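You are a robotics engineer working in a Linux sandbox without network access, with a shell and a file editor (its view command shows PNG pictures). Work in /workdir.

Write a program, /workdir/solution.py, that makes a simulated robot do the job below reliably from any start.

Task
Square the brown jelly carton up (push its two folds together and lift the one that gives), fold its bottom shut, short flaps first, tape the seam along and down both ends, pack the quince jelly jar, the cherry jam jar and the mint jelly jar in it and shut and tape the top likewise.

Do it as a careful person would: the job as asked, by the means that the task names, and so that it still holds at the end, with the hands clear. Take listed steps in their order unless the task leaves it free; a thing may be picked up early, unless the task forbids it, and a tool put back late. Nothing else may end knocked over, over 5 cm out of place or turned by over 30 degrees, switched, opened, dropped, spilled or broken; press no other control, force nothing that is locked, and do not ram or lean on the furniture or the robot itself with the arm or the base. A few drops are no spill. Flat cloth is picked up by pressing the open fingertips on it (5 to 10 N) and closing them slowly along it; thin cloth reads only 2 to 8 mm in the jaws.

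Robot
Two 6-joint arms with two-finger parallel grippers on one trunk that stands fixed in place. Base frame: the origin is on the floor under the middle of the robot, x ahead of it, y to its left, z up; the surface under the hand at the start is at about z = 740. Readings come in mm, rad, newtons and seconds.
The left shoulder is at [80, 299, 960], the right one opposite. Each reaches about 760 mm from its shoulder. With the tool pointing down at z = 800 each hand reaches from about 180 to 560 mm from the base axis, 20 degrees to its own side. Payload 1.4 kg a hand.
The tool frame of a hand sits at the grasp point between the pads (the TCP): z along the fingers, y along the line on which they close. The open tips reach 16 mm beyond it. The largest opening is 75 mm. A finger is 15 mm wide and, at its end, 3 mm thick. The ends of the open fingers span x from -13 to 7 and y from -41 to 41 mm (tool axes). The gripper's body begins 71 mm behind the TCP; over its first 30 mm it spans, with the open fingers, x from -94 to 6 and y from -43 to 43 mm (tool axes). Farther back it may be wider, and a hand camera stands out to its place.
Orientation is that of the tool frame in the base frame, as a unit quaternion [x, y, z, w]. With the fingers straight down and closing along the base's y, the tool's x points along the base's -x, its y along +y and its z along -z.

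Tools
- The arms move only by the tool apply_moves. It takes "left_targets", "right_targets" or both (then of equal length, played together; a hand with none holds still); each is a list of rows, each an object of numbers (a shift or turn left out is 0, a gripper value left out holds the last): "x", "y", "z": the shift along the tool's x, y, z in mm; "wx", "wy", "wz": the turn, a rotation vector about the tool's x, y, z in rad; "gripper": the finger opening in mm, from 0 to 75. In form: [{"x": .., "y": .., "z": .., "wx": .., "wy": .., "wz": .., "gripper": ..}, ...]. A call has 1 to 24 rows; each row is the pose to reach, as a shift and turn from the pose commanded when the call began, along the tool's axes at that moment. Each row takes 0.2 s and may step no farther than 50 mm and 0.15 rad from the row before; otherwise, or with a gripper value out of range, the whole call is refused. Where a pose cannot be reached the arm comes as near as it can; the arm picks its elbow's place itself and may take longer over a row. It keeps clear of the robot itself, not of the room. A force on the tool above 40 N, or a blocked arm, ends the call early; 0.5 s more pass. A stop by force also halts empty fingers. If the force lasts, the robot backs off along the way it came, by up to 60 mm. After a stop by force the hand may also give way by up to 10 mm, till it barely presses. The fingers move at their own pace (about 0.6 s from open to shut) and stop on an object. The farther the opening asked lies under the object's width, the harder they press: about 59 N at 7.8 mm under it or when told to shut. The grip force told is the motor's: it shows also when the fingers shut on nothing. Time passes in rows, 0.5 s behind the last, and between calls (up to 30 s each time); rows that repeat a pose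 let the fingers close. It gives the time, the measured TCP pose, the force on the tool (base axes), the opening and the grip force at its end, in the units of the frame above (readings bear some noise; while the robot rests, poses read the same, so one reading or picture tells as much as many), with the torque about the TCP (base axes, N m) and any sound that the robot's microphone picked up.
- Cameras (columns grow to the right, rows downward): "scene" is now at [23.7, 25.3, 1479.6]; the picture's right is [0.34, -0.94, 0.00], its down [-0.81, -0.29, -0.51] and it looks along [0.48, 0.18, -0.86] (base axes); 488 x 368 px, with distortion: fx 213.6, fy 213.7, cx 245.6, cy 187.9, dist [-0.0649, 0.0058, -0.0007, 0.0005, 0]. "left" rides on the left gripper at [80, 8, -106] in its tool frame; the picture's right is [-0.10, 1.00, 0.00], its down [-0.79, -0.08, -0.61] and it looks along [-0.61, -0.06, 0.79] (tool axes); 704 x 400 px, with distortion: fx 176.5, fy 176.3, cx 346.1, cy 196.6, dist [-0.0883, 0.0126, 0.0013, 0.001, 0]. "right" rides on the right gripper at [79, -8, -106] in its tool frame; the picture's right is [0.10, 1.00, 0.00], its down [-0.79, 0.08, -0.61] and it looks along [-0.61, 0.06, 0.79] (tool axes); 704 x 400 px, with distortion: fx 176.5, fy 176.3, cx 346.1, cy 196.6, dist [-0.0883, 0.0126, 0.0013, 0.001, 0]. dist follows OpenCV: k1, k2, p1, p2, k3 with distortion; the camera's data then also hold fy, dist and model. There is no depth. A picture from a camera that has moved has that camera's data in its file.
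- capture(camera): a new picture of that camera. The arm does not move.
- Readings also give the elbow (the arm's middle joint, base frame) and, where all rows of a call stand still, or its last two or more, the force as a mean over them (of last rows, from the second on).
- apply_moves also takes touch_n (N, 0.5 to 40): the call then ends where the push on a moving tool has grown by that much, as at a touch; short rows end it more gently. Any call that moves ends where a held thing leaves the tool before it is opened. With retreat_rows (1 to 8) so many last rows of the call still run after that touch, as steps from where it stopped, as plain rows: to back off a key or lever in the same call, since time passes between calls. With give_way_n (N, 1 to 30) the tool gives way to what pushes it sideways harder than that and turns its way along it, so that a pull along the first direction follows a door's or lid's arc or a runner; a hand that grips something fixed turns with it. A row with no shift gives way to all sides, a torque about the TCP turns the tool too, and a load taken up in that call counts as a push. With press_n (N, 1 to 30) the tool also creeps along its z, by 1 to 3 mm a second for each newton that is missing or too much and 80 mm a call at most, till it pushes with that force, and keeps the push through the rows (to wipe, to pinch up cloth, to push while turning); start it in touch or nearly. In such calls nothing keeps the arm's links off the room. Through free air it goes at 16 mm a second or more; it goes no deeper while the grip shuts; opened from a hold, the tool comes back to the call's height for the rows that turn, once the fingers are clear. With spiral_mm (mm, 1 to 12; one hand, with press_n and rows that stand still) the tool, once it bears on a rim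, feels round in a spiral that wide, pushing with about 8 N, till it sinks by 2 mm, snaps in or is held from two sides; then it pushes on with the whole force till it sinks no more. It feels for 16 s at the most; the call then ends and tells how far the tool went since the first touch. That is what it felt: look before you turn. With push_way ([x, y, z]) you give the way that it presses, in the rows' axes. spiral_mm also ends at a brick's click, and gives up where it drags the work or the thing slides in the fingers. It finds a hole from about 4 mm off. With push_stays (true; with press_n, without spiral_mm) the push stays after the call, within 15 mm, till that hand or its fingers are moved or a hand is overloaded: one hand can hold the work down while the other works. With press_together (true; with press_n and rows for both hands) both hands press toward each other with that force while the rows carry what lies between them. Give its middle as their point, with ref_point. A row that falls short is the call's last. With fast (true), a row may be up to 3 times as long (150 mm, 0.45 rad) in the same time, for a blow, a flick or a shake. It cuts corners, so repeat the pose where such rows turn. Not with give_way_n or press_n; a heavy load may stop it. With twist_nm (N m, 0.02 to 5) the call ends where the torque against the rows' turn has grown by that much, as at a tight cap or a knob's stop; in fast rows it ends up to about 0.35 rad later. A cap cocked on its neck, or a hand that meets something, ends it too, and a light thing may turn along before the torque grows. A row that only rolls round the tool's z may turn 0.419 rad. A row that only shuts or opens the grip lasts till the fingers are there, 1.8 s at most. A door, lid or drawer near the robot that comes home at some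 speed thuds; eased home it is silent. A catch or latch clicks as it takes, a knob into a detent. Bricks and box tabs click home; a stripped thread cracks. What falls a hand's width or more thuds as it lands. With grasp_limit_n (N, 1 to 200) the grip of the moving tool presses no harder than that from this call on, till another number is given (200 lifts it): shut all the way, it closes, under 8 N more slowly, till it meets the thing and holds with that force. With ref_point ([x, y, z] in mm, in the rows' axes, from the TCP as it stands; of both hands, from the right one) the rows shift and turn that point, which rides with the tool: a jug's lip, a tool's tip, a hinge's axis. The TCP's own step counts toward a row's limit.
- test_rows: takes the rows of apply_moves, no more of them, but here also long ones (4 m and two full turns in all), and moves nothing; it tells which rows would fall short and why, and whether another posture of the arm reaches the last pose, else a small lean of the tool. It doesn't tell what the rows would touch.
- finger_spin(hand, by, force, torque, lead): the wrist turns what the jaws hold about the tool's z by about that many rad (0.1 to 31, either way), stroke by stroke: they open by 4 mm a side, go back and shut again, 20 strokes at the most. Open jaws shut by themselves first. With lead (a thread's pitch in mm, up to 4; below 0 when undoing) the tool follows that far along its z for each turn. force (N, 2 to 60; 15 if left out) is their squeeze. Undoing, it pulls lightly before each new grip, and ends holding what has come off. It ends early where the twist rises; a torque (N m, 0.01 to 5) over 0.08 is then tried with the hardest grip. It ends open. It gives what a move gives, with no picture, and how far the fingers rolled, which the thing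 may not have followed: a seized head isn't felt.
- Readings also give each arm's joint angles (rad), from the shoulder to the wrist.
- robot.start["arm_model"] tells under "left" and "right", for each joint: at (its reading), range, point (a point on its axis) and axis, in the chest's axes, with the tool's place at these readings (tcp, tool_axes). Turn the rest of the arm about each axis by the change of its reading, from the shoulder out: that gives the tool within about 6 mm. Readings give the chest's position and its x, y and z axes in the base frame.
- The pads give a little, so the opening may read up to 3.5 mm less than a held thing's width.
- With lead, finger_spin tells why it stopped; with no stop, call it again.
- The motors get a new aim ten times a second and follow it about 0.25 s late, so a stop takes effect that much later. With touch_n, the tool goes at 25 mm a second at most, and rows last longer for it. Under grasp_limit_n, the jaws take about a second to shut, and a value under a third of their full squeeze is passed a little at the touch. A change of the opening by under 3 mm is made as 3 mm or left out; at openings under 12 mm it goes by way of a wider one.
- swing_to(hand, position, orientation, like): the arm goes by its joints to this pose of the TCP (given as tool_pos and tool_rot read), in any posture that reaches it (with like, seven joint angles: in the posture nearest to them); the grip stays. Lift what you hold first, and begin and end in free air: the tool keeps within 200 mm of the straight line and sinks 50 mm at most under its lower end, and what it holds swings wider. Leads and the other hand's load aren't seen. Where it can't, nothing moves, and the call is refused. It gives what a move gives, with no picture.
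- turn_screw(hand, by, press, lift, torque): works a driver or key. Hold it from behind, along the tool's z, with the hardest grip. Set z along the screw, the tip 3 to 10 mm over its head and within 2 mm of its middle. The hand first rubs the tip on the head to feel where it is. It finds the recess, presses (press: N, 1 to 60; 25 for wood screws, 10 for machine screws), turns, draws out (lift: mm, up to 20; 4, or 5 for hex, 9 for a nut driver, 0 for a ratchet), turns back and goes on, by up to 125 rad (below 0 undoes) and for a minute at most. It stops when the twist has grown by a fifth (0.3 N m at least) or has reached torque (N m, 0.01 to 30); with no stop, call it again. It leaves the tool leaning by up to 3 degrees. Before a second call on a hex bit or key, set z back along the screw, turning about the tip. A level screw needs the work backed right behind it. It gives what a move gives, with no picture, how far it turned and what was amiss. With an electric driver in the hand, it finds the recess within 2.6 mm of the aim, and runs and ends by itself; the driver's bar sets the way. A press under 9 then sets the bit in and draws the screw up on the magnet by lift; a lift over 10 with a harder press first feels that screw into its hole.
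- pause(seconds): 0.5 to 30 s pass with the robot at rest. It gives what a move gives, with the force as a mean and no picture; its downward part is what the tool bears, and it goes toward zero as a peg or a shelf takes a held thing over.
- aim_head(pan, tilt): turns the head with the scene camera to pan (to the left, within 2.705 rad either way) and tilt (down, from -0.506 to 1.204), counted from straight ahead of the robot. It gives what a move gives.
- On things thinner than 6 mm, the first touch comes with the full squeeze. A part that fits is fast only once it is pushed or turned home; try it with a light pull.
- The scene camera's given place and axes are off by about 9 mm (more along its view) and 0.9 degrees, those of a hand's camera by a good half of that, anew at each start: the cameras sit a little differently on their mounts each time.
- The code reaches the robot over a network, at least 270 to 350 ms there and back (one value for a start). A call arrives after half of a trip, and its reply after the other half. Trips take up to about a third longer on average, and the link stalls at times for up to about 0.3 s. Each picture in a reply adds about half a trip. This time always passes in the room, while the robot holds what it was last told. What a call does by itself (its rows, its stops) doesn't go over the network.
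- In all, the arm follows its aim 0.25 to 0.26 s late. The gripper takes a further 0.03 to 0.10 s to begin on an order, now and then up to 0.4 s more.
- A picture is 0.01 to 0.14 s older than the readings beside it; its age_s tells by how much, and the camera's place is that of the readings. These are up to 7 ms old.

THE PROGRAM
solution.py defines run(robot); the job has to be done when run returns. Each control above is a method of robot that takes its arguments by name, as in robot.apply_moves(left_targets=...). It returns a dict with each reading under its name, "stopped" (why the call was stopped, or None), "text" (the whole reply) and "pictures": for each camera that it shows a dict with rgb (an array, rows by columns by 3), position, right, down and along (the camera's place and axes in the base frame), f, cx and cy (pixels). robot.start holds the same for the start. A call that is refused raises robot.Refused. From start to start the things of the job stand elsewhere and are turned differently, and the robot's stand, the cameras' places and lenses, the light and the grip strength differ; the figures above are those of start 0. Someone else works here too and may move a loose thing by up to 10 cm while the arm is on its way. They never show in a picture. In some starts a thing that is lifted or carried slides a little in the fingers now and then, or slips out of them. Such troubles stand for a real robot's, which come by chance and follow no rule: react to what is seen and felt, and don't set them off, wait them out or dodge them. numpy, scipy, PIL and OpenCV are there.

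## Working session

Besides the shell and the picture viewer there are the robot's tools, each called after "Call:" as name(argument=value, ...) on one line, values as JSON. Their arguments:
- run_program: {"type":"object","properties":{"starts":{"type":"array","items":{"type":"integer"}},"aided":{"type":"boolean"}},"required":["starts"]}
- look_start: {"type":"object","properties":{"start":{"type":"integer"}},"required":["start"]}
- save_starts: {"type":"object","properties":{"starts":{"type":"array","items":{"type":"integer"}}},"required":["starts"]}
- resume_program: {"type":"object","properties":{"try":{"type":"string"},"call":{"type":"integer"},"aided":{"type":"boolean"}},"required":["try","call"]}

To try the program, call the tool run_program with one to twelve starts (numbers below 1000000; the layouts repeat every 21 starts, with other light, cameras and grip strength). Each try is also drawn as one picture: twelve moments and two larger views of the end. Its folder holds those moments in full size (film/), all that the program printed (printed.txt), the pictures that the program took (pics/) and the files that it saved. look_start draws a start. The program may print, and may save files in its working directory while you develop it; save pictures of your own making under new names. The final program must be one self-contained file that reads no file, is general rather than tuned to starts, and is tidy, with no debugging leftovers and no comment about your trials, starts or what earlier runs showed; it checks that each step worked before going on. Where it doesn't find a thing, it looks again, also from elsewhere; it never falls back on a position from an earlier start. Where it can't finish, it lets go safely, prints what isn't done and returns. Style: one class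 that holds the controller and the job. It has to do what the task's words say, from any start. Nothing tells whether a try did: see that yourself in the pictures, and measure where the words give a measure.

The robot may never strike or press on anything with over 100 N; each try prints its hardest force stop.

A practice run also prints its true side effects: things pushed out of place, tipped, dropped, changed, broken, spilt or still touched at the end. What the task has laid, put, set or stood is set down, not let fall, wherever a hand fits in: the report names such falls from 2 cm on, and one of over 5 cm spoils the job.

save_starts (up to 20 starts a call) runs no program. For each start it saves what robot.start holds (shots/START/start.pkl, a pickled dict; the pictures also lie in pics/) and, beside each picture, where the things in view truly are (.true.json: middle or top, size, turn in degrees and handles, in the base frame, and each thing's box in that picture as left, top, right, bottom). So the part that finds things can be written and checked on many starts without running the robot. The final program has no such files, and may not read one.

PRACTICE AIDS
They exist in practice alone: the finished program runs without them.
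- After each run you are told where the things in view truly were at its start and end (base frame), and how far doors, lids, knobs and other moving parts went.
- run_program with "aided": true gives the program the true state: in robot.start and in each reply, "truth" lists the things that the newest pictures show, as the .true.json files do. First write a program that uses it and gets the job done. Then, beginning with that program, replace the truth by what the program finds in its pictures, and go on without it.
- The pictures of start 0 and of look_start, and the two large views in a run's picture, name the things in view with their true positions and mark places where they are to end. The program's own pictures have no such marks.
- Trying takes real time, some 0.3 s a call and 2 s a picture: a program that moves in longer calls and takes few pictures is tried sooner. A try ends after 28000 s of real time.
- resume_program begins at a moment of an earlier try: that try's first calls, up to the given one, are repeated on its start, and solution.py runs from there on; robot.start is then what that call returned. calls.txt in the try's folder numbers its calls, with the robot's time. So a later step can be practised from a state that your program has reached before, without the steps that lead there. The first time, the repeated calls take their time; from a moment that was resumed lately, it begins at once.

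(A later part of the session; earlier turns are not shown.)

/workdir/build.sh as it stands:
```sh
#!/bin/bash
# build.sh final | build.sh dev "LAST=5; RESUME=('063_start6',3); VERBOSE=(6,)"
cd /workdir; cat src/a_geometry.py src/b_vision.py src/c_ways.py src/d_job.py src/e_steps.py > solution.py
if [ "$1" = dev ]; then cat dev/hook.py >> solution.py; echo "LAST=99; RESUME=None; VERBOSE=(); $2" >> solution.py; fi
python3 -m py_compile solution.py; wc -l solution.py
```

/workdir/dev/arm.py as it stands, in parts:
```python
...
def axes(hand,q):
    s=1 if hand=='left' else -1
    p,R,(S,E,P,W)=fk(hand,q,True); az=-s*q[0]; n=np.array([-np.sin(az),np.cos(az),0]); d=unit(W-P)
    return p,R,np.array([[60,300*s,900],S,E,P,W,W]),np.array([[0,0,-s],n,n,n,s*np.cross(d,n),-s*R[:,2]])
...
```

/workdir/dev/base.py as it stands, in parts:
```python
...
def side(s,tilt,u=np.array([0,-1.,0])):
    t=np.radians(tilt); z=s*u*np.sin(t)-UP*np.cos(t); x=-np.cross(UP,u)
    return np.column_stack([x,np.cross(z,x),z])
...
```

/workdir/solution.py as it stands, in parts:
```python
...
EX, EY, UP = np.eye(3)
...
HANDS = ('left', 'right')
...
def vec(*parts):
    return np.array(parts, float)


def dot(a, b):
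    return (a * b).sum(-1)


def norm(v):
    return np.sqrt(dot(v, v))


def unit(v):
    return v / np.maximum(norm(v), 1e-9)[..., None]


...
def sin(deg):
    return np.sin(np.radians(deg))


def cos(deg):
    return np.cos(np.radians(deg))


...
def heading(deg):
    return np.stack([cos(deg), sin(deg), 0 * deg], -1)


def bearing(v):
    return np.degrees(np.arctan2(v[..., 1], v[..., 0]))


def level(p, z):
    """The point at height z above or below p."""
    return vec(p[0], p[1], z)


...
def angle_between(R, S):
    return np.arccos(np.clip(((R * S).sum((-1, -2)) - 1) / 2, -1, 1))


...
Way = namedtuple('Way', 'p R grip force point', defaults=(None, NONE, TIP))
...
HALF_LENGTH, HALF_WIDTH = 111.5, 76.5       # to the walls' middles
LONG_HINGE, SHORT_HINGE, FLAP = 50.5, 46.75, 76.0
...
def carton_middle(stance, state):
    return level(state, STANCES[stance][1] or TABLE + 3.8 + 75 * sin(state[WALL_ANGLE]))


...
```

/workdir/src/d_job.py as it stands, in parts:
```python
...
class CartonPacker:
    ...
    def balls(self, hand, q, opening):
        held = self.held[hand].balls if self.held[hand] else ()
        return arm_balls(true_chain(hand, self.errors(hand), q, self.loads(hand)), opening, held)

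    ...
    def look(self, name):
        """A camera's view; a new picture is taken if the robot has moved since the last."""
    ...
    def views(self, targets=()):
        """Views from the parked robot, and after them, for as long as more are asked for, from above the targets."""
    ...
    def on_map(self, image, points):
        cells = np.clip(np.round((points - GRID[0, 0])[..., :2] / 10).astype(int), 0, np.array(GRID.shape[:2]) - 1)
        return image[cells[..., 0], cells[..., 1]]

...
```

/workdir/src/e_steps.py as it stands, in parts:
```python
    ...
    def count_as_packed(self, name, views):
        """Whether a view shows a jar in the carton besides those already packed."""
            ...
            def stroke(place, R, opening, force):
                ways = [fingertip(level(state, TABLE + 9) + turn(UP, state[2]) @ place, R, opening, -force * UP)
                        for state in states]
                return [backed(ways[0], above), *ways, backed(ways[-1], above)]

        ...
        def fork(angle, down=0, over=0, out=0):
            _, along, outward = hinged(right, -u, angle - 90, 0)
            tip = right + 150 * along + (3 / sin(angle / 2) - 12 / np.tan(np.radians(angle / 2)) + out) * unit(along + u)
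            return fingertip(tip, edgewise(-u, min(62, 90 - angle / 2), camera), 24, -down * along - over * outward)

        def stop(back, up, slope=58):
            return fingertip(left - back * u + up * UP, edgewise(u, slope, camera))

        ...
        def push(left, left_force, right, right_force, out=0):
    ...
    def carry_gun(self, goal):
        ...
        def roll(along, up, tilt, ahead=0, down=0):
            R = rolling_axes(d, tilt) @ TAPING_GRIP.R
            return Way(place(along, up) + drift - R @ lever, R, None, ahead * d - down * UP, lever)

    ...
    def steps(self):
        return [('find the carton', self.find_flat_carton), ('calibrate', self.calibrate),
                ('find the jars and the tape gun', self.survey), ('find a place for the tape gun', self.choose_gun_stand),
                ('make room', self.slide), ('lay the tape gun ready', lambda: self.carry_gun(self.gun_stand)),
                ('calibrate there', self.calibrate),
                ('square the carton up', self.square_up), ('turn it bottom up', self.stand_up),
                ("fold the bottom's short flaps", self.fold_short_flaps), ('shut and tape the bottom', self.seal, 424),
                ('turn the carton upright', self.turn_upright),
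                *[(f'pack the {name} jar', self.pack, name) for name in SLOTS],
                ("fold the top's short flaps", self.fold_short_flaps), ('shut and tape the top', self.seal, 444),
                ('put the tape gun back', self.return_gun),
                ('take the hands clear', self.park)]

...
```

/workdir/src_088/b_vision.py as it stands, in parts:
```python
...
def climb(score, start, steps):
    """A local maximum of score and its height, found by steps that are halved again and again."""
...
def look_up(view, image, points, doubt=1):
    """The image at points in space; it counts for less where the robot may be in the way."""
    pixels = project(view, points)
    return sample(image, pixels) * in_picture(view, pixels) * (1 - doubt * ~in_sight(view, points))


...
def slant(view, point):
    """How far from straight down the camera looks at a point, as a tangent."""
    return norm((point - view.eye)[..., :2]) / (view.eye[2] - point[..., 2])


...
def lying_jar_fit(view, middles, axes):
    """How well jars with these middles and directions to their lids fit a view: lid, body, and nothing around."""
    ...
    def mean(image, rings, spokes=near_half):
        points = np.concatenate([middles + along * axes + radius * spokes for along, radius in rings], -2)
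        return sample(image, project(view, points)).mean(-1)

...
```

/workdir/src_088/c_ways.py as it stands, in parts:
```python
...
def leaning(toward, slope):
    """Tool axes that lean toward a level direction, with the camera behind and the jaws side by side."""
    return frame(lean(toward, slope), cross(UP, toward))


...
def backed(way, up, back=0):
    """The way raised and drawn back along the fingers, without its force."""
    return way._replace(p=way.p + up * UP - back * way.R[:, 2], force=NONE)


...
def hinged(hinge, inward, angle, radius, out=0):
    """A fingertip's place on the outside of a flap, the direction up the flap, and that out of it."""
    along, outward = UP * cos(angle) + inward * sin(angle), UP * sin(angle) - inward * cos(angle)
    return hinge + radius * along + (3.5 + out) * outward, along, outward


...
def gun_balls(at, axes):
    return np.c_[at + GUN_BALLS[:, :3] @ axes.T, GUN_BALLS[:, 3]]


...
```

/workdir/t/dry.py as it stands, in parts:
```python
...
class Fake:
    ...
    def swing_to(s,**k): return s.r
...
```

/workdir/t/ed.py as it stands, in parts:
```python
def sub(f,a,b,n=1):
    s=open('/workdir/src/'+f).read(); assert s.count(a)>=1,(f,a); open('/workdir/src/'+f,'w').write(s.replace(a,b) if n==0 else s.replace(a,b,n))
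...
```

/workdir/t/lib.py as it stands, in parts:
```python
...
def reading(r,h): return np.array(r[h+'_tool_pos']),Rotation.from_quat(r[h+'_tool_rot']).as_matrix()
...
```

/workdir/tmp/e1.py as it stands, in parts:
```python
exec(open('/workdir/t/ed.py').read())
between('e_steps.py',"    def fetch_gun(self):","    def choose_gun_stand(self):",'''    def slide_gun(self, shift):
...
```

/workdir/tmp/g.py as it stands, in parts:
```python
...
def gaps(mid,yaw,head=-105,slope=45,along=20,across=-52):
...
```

```bash
cd /workdir && awk 'length>120{print FILENAME":"FNR": "$0}' src/*.py | sed 's/^src\///; s/_[a-z]*.py//'; grep -n "#" src/*.py | grep -v "# ----" | sed 's/^src\///; s/_[a-z]*.py//; s/:[^#]*#/ #/' | cut -c1-130
```

```text
b:220:     red, green = view.warm - 3 * view.lime - 0.4 * np.minimum(bright, 0), np.minimum(view.lime - view.warm, view.lime - 0.1)
b:244:         jars.append(SimpleNamespace(at=at, score=scores[k], green=green, orange=orange, slant=slant(view, at), eye=view.eye))
b:284:     pose, score = climb(lambda pose: np.mean([lying_jar_fit(view, level(pose, place[2]), heading(pose[2])) for view in views]),
b:293:     places, slopes = vec(*[jar.at for jar in finds]), vec(*[(jar.eye - jar.at) / (jar.eye - jar.at)[2] for jar in finds])
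b:309:         parts = [look_up(view, *part, 0.3) for part in ((blue, handle + bar @ R.T), (blue, top + hub), (orange - blue, top + ring))]
c:48:     return max(1, int(np.ceil(12 * max(norm(np.diff(p, axis=0)).max() / 45, angle_between(R[1:], R[:-1]).max() / 0.135))))
c:80:         if camera_ahead or slope >= np.interp(place, [-100, -75, -50], [-15, -8, 15]):     # else the gripper's body meets the roll
d:22: POP = [(6, 10), (6, 22), (8, 22), (10, 21), (15, 17), (22, 12), (32, 9), (45, 6, 148, 3), (55, 4, 145, 4), (70, 3, 140, 5),
d:32: FIRST_END = [(-125, -LEG, -8, 1, 0), (-125, -LEG, -8, 5, 0), (-125, -8, -3, 5, 0), (-125, -6, -3, 0, 0), (-128, 19, 0, 0, 0)]
d:174:         balls = {name: jar_balls(at, 44) for name, at in self.jars.items()} | ({'gun': gun_balls(*self.gun)} if self.gun else {})
d:249:             self.reading = self.robot.swing_to(hand=hand, position=p.tolist(), like=list(self.reading[hand + '_joint angles']),
d:307:                 away = [way for way in (backed(way, 10, 50), backed(way, 80, 50)) if self.solve(hand, *way[:2])[1] > -0.1]
d:342:         good = (dot(rays, R[..., 2]) > cos(22 if direction is None else 40)) & (eye[:, 2] > 920) & (norm(target - eye) < 480)
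d:470:         labels = cv2.connectedComponents(cv2.morphologyEx(surely, cv2.MORPH_OPEN, np.ones((5, 5), np.uint8)) | covered)[1]
e:143:             if not self.count_as_packed(name, [self.look(hand)]) and not self.count_as_packed(name, self.views([middle])):
e:197:                 choices = [[(hand, 2 * slope, stroke(SIDE[hand] * place, leaning(EX, slope), 0, 7)) for slope in (11, 22, 33)]
e:200:                 choices = [[(hand, abs(place) / 20 + slope / 5, stroke(place * EX, leaning(heading(toward), slope), 75, 12))
e:201:                             for hand, place, toward, slope in product(HANDS, (-100, 0, 100), range(0, 360, 30), (0, 15, 30))]]
e:232:         """The edges of the wall that the carton lies on, the direction from left to right, and the side for the cameras."""
e:275:             tip = right + 150 * along + (3 / sin(angle / 2) - 12 / np.tan(np.radians(angle / 2)) + out) * unit(along + u)
e:293:             self.move({'left': stop(14, 0), 'right': fork(start, out=20)}, {'left': stop(4, 0), 'right': fork(start)}, step=10)
e:343:             hinge = carton_middle(self.stance, state) + LONG_HINGE * UP - HALF_WIDTH * inward + place * heading(state[2])
e:419:         self.move(*[push(*row) for row in crease[::-1]], *[push(a, 0, a, 0) for a in (80, 60, 45)], push(45, 0, 45, 0, 40))
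e:514:             cost = shift / 10 + abs(by) / 5 + 2 * max(30 - gaps.min(), 0) + 20 * max(40 - self.on_map(self.table, pose[0]), 0)
e:568:         costs = 2 * np.maximum(self.in_the_way(balls).max(1), 0) + np.maximum(35 - self.on_map(self.table, balls), 0).mean(1)
e:698:                 run([(-128, 19 + more, 0), (more - 92, 19 + more, 2), *[(more - 92, 13, 2, 0, down) for down in (1, 5)], SEAM[0]])
e:740:             ways = (way for within in (55, 60, 70) for way in self.viewpoints(hand, edge - 25 * UP, 1, -SIDE[hand] * d, within))
e:752:                 ('find the jars and the tape gun', self.survey), ('find a place for the tape gun', self.choose_gun_stand),
a # N m / rad, of the motors
a # rad / N m, unseen by the motors
a # the fingertips, and how much lower their corner is when they lean
a # A pose of the TCP, the opening, and the force that the hand is to exert at a point given in its own axes.
a # to the walls' middles
a # Its own axes (along the long walls, toward the upper flaps, across) in each stance, and its middle's height.
a # Its state: x, y, heading, angle between the walls, four lower and four upper flaps (long, short, long, short).
a # the walls' angle, and the panels that show, while it lies flat
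a # Points round every panel: its number, the place on it, and the outward direction, both in its two edges.
a # The gun's own axes: x from the handle to the head, y toward the roll, z along the roll's axle.
b # One estimate holds each arm's errors with its camera's, those of the scene camera, and the carton's state.
b # of a hand's camera from one picture to the next
c # else the gripper's body meets the roll
d # mm / rad, to compare the lengths of moves
d # N m, of the joints
d # the robot's own space, which is free of walls
d # how far a place is from the ring that is best reached
d # of the work, which has to be on the table
d # Each jar's place along and across the carton and the fingers' lean. One end stays free for its flap to dip into.
d # the walls' angle from which the jaws fit round a fold, and from which it counts as square
d # The walls' angle, the push on the two folds, and the lifting fingertip's place up its wall and off it.
d # Angle and push on the left and on the right short flap. They are bent well past level, as they spring back.
d # how much of a stroke a pinched flap may take up by bending
d # how far the tape goes down the ends
d # The roller's place along the seam and above the carton, the gun's tilt, and its push along the seam and down.
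d # There may be walls anywhere beyond the table.
e # The right fingertip has to meet its fold within 2 mm in height, so it first feels for the table.
e # later, the hand may just be hiding it
e # from the TCP to the roller
e # The tape catches only near the middle of the wall; it is then heard to come off the roll.
```

```bash
cd /workdir && python3 - <<'E'
exec(open('/workdir/t/ed.py').read())
B,C,D,F='b_vision.py','c_ways.py','d_job.py','e_steps.py'
sub(B,"    red, green = view.warm - 3 * view.lime - 0.4 * np.minimum(bright, 0), np.minimum(view.lime - view.warm, view.lime - 0.1)","    red = view.warm - 3 * view.lime - 0.4 * np.minimum(bright, 0)\n    green = np.minimum(view.lime - view.warm, view.lime - 0.1)")
sub(B,"green=green, orange=orange, slant=slant(view, at), eye=view.eye))","green=green, orange=orange,\n                                    slant=slant(view, at), eye=view.eye))")
sub(B,"""    pose, score = climb(lambda pose: np.mean([lying_jar_fit(view, level(pose, place[2]), heading(pose[2])) for view in views]),
                        np.r_[place[:2], bearing(axes[turned])], vec(3, 3, 5))
""","""
    def fit(pose):
        return np.mean([lying_jar_fit(view, level(pose, place[2]), heading(pose[2])) for view in views])

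    pose, score = climb(fit, np.r_[place[:2], bearing(axes[turned])], vec(3, 3, 5))
""")
sub(B,"    places, slopes = vec(*[jar.at for jar in finds]), vec(*[(jar.eye - jar.at) / (jar.eye - jar.at)[2] for jar in finds])","    places = vec(*[jar.at for jar in finds])\n    slopes = vec(*[(jar.eye - jar.at) / (jar.eye - jar.at)[2] for jar in finds])")
sub(B,"parts = [look_up(view, *part, 0.3) for part in (","parts = [look_up(view, *part, 0.3)\n                 for part in (")
sub(C,"    return max(1, int(np.ceil(12 * max(norm(np.diff(p, axis=0)).max() / 45, angle_between(R[1:], R[:-1]).max() / 0.135))))","    shift, swing = norm(np.diff(p, axis=0)).max(), angle_between(R[1:], R[:-1]).max()\n    return max(1, int(np.ceil(12 * max(shift / 45, swing / 0.135))))")
sub(C,"        if camera_ahead or slope >= np.interp(place, [-100, -75, -50], [-15, -8, 15]):     # else the gripper's body meets the roll","        # With the camera behind, the gripper's body has to lean away from the roll.\n        if camera_ahead or slope >= np.interp(place, [-100, -75, -50], [-15, -8, 15]):")
sub(D,"(55, 4, 145, 4), (70, 3, 140, 5),\n       (80,","(55, 4, 145, 4),\n       (70, 3, 140, 5), (80,")
sub(D,"(-125, -6, -3, 0, 0), (-128, 19, 0, 0, 0)]","(-125, -6, -3, 0, 0),\n             (-128, 19, 0, 0, 0)]")
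sub(D," | ({'gun': gun_balls(*self.gun)} if self.gun else {})","\n        if self.gun:\n            balls['gun'] = gun_balls(*self.gun)")
sub(D,"""            self.reading = self.robot.swing_to(hand=hand, position=p.tolist(), like=list(self.reading[hand + '_joint angles']),
                                               orientation=Rotation.from_matrix(R).as_quat().tolist())""","""            self.reading = self.robot.swing_to(hand=hand, like=list(self.reading[hand + '_joint angles']),
                                               position=p.tolist(), orientation=Rotation.from_matrix(R).as_quat().tolist())""")
sub(D,"like=list(self.reading[hand + '_joint angles']),\n                                               position=p.tolist(), orientation=Rotation.from_matrix(R).as_quat().tolist())","position=p.tolist(),\n                                               orientation=Rotation.from_matrix(R).as_quat().tolist(),\n                                               like=list(self.reading[hand + '_joint angles']))")
sub(D,"away = [way for way in (backed(way, 10, 50), backed(way, 80, 50)) if self.solve","away = [way for way in (backed(way, 10, 50), backed(way, 80, 50))\n                        if self.solve")
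sub(D," & (eye[:, 2] > 920) & (norm(target - eye) < 480)","\n        good &= (eye[:, 2] > 920) & (norm(target - eye) < 480)")
sub(D,"good = (dot(rays, R[..., 2]) > cos(22 if direction is None else 40))","good = dot(rays, R[..., 2]) > cos(22 if direction is None else 40)")
sub(D,"        labels = cv2.connectedComponents(cv2.morphologyEx(surely, cv2.MORPH_OPEN, np.ones((5, 5), np.uint8)) | covered)[1]","        wide = cv2.morphologyEx(surely, cv2.MORPH_OPEN, np.ones((5, 5), np.uint8))\n        labels = cv2.connectedComponents(wide | covered)[1]")
sub(F,"            if not self.count_as_packed(name, [self.look(hand)]) and not self.count_as_packed(name, self.views([middle])):","            if not any(self.count_as_packed(name, views) for views in ([self.look(hand)], self.views([middle]))):")
sub(F,"""0, 7)) for slope in (11, 22, 33)]
                           for hand in HANDS]""","""0, 7))
                            for slope in (11, 22, 33)] for hand in HANDS]""")
sub(F,"""                choices = [[(hand, abs(place) / 20 + slope / 5, stroke(place * EX, leaning(heading(toward), slope), 75, 12))
                            for hand, place, toward, slope in product(HANDS, (-100, 0, 100), range(0, 360, 30), (0, 15, 30))]]""","""                holds = product(HANDS, (-100, 0, 100), heading(np.arange(0, 360, 30)), (0, 15, 30))
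                choices = [[(hand, abs(place) / 20 + slope / 5, stroke(place * EX, leaning(toward, slope), 75, 12))
                            for hand, place, toward, slope in holds]]""")
sub(F,"The edges of the wall that the carton lies on, the direction from left to right, and the side for the cameras.","The edges of the wall that the carton lies on, the direction from left to right, and the cameras' side.")
sub(F,"            tip = right + 150 * along + (3 / sin(angle / 2) - 12 / np.tan(np.radians(angle / 2)) + out) * unit(along + u)","            tip = right + 150 * along + ((3 - 12 * cos(angle / 2)) / sin(angle / 2) + out) * unit(along + u)")
sub(F,"fork(start, out=20)}, {'left': stop(4, 0)","fork(start, out=20)},\n                      {'left': stop(4, 0)")
sub(F,"""            hinge = carton_middle(self.stance, state) + LONG_HINGE * UP - HALF_WIDTH * inward + place * heading(state[2])
            return Way(hinged(hinge, inward,""","""            hinge = carton_middle(self.stance, state) + LONG_HINGE * UP - HALF_WIDTH * inward
            return Way(hinged(hinge + place * heading(state[2]), inward,""")
sub(F,"for a in (80, 60, 45)], push(45, 0, 45, 0, 40))","for a in (80, 60, 45)],\n                  push(45, 0, 45, 0, 40))")
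sub(F," + 2 * max(30 - gaps.min(), 0) + 20 * max(40 - self.on_map(self.table, pose[0]), 0)"," + 2 * max(30 - gaps.min(), 0)\n            cost += 20 * max(40 - self.on_map(self.table, pose[0]), 0)")
sub(F,".max(1), 0) + np.maximum(35 -",".max(1), 0)\n        costs += np.maximum(35 -")
sub(F,"(more - 92, 19 + more, 2), *[","(more - 92, 19 + more, 2),\n                     *[")
sub(F,"for within in (55, 60, 70) for way","for within in (55, 60, 70)\n                    for way")
sub(F,"self.survey), ('find a place","self.survey),\n                ('find a place")
sub(F,"""                ('make room', self.slide), ('lay the tape gun ready', lambda: self.carry_gun(self.gun_stand)),
""","""                ('make room', self.slide), ('lay the tape gun ready', lambda: self.carry_gun(self.gun_stand)),
""")
E
./build.sh final; awk 'length>120' solution.py; python3 t/dryall.py 6 12 | tail -6; python3 t/dry3.py 077_start2 | tail -2; ls t/j*.py t/g*.py; sed -n '/def steps/,/def attempt/p' src/e_steps.py
```

```text
2183 solution.py
#### 6 [ 459.5  -47.4 -104. ] {'quince': [517.0, 249.0], 'cherry': [635.0, -6.0], 'mint': [336.0, -267.0]} [539.0, -406.0, 769.0] 10.0
stand (array([ 460., -520.,  769.]), np.float64(30.0))
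 time 777
#### 12 [452.4 -10.1 163. ] {'quince': [760.0, 237.0], 'cherry': [544.0, 261.0], 'mint': [490.0, -302.0]} (539, -506) 10
stand (array([ 500., -520.,  769.]), np.float64(45.0))
 time 797
  #342 pick right [ 524.6 -305.3  764. ] z [0.18, 0.68, -0.71] | 
  #348 release right [ 697.3 -153.   764. ] width 22 time 808 [785.1 -62.2 769. ] 38.0
t/g1.py
t/g2.py
t/g3.py
t/j1.py
t/j2.py
t/j5.py
t/j6.py
    def steps(self):
        return [('find the carton', self.find_flat_carton), ('calibrate', self.calibrate),
                ('find the jars and the tape gun', self.survey),
                ('find a place for the tape gun', self.choose_gun_stand),
                ('make room', self.slide), ('lay the tape gun ready', lambda: self.carry_gun(self.gun_stand)),
                ('calibrate there', self.calibrate),
                ('square the carton up', self.square_up), ('turn it bottom up', self.stand_up),
                ("fold the bottom's short flaps", self.fold_short_flaps), ('shut and tape the bottom', self.seal, 424),
                ('turn the carton upright', self.turn_upright),
                *[(f'pack the {name} jar', self.pack, name) for name in SLOTS],
                ("fold the top's short flaps", self.fold_short_flaps), ('shut and tape the top', self.seal, 444),
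                ('put the tape gun back', self.return_gun),
                ('take the hands clear', self.park)]

    def attempt(self, step, *arguments):
```

```bash
cd /workdir && rm -rf src_089; cp -r src src_089; ./build.sh dev "VERBOSE=(3,7,10,16)"
```

```text
2347 solution.py
```

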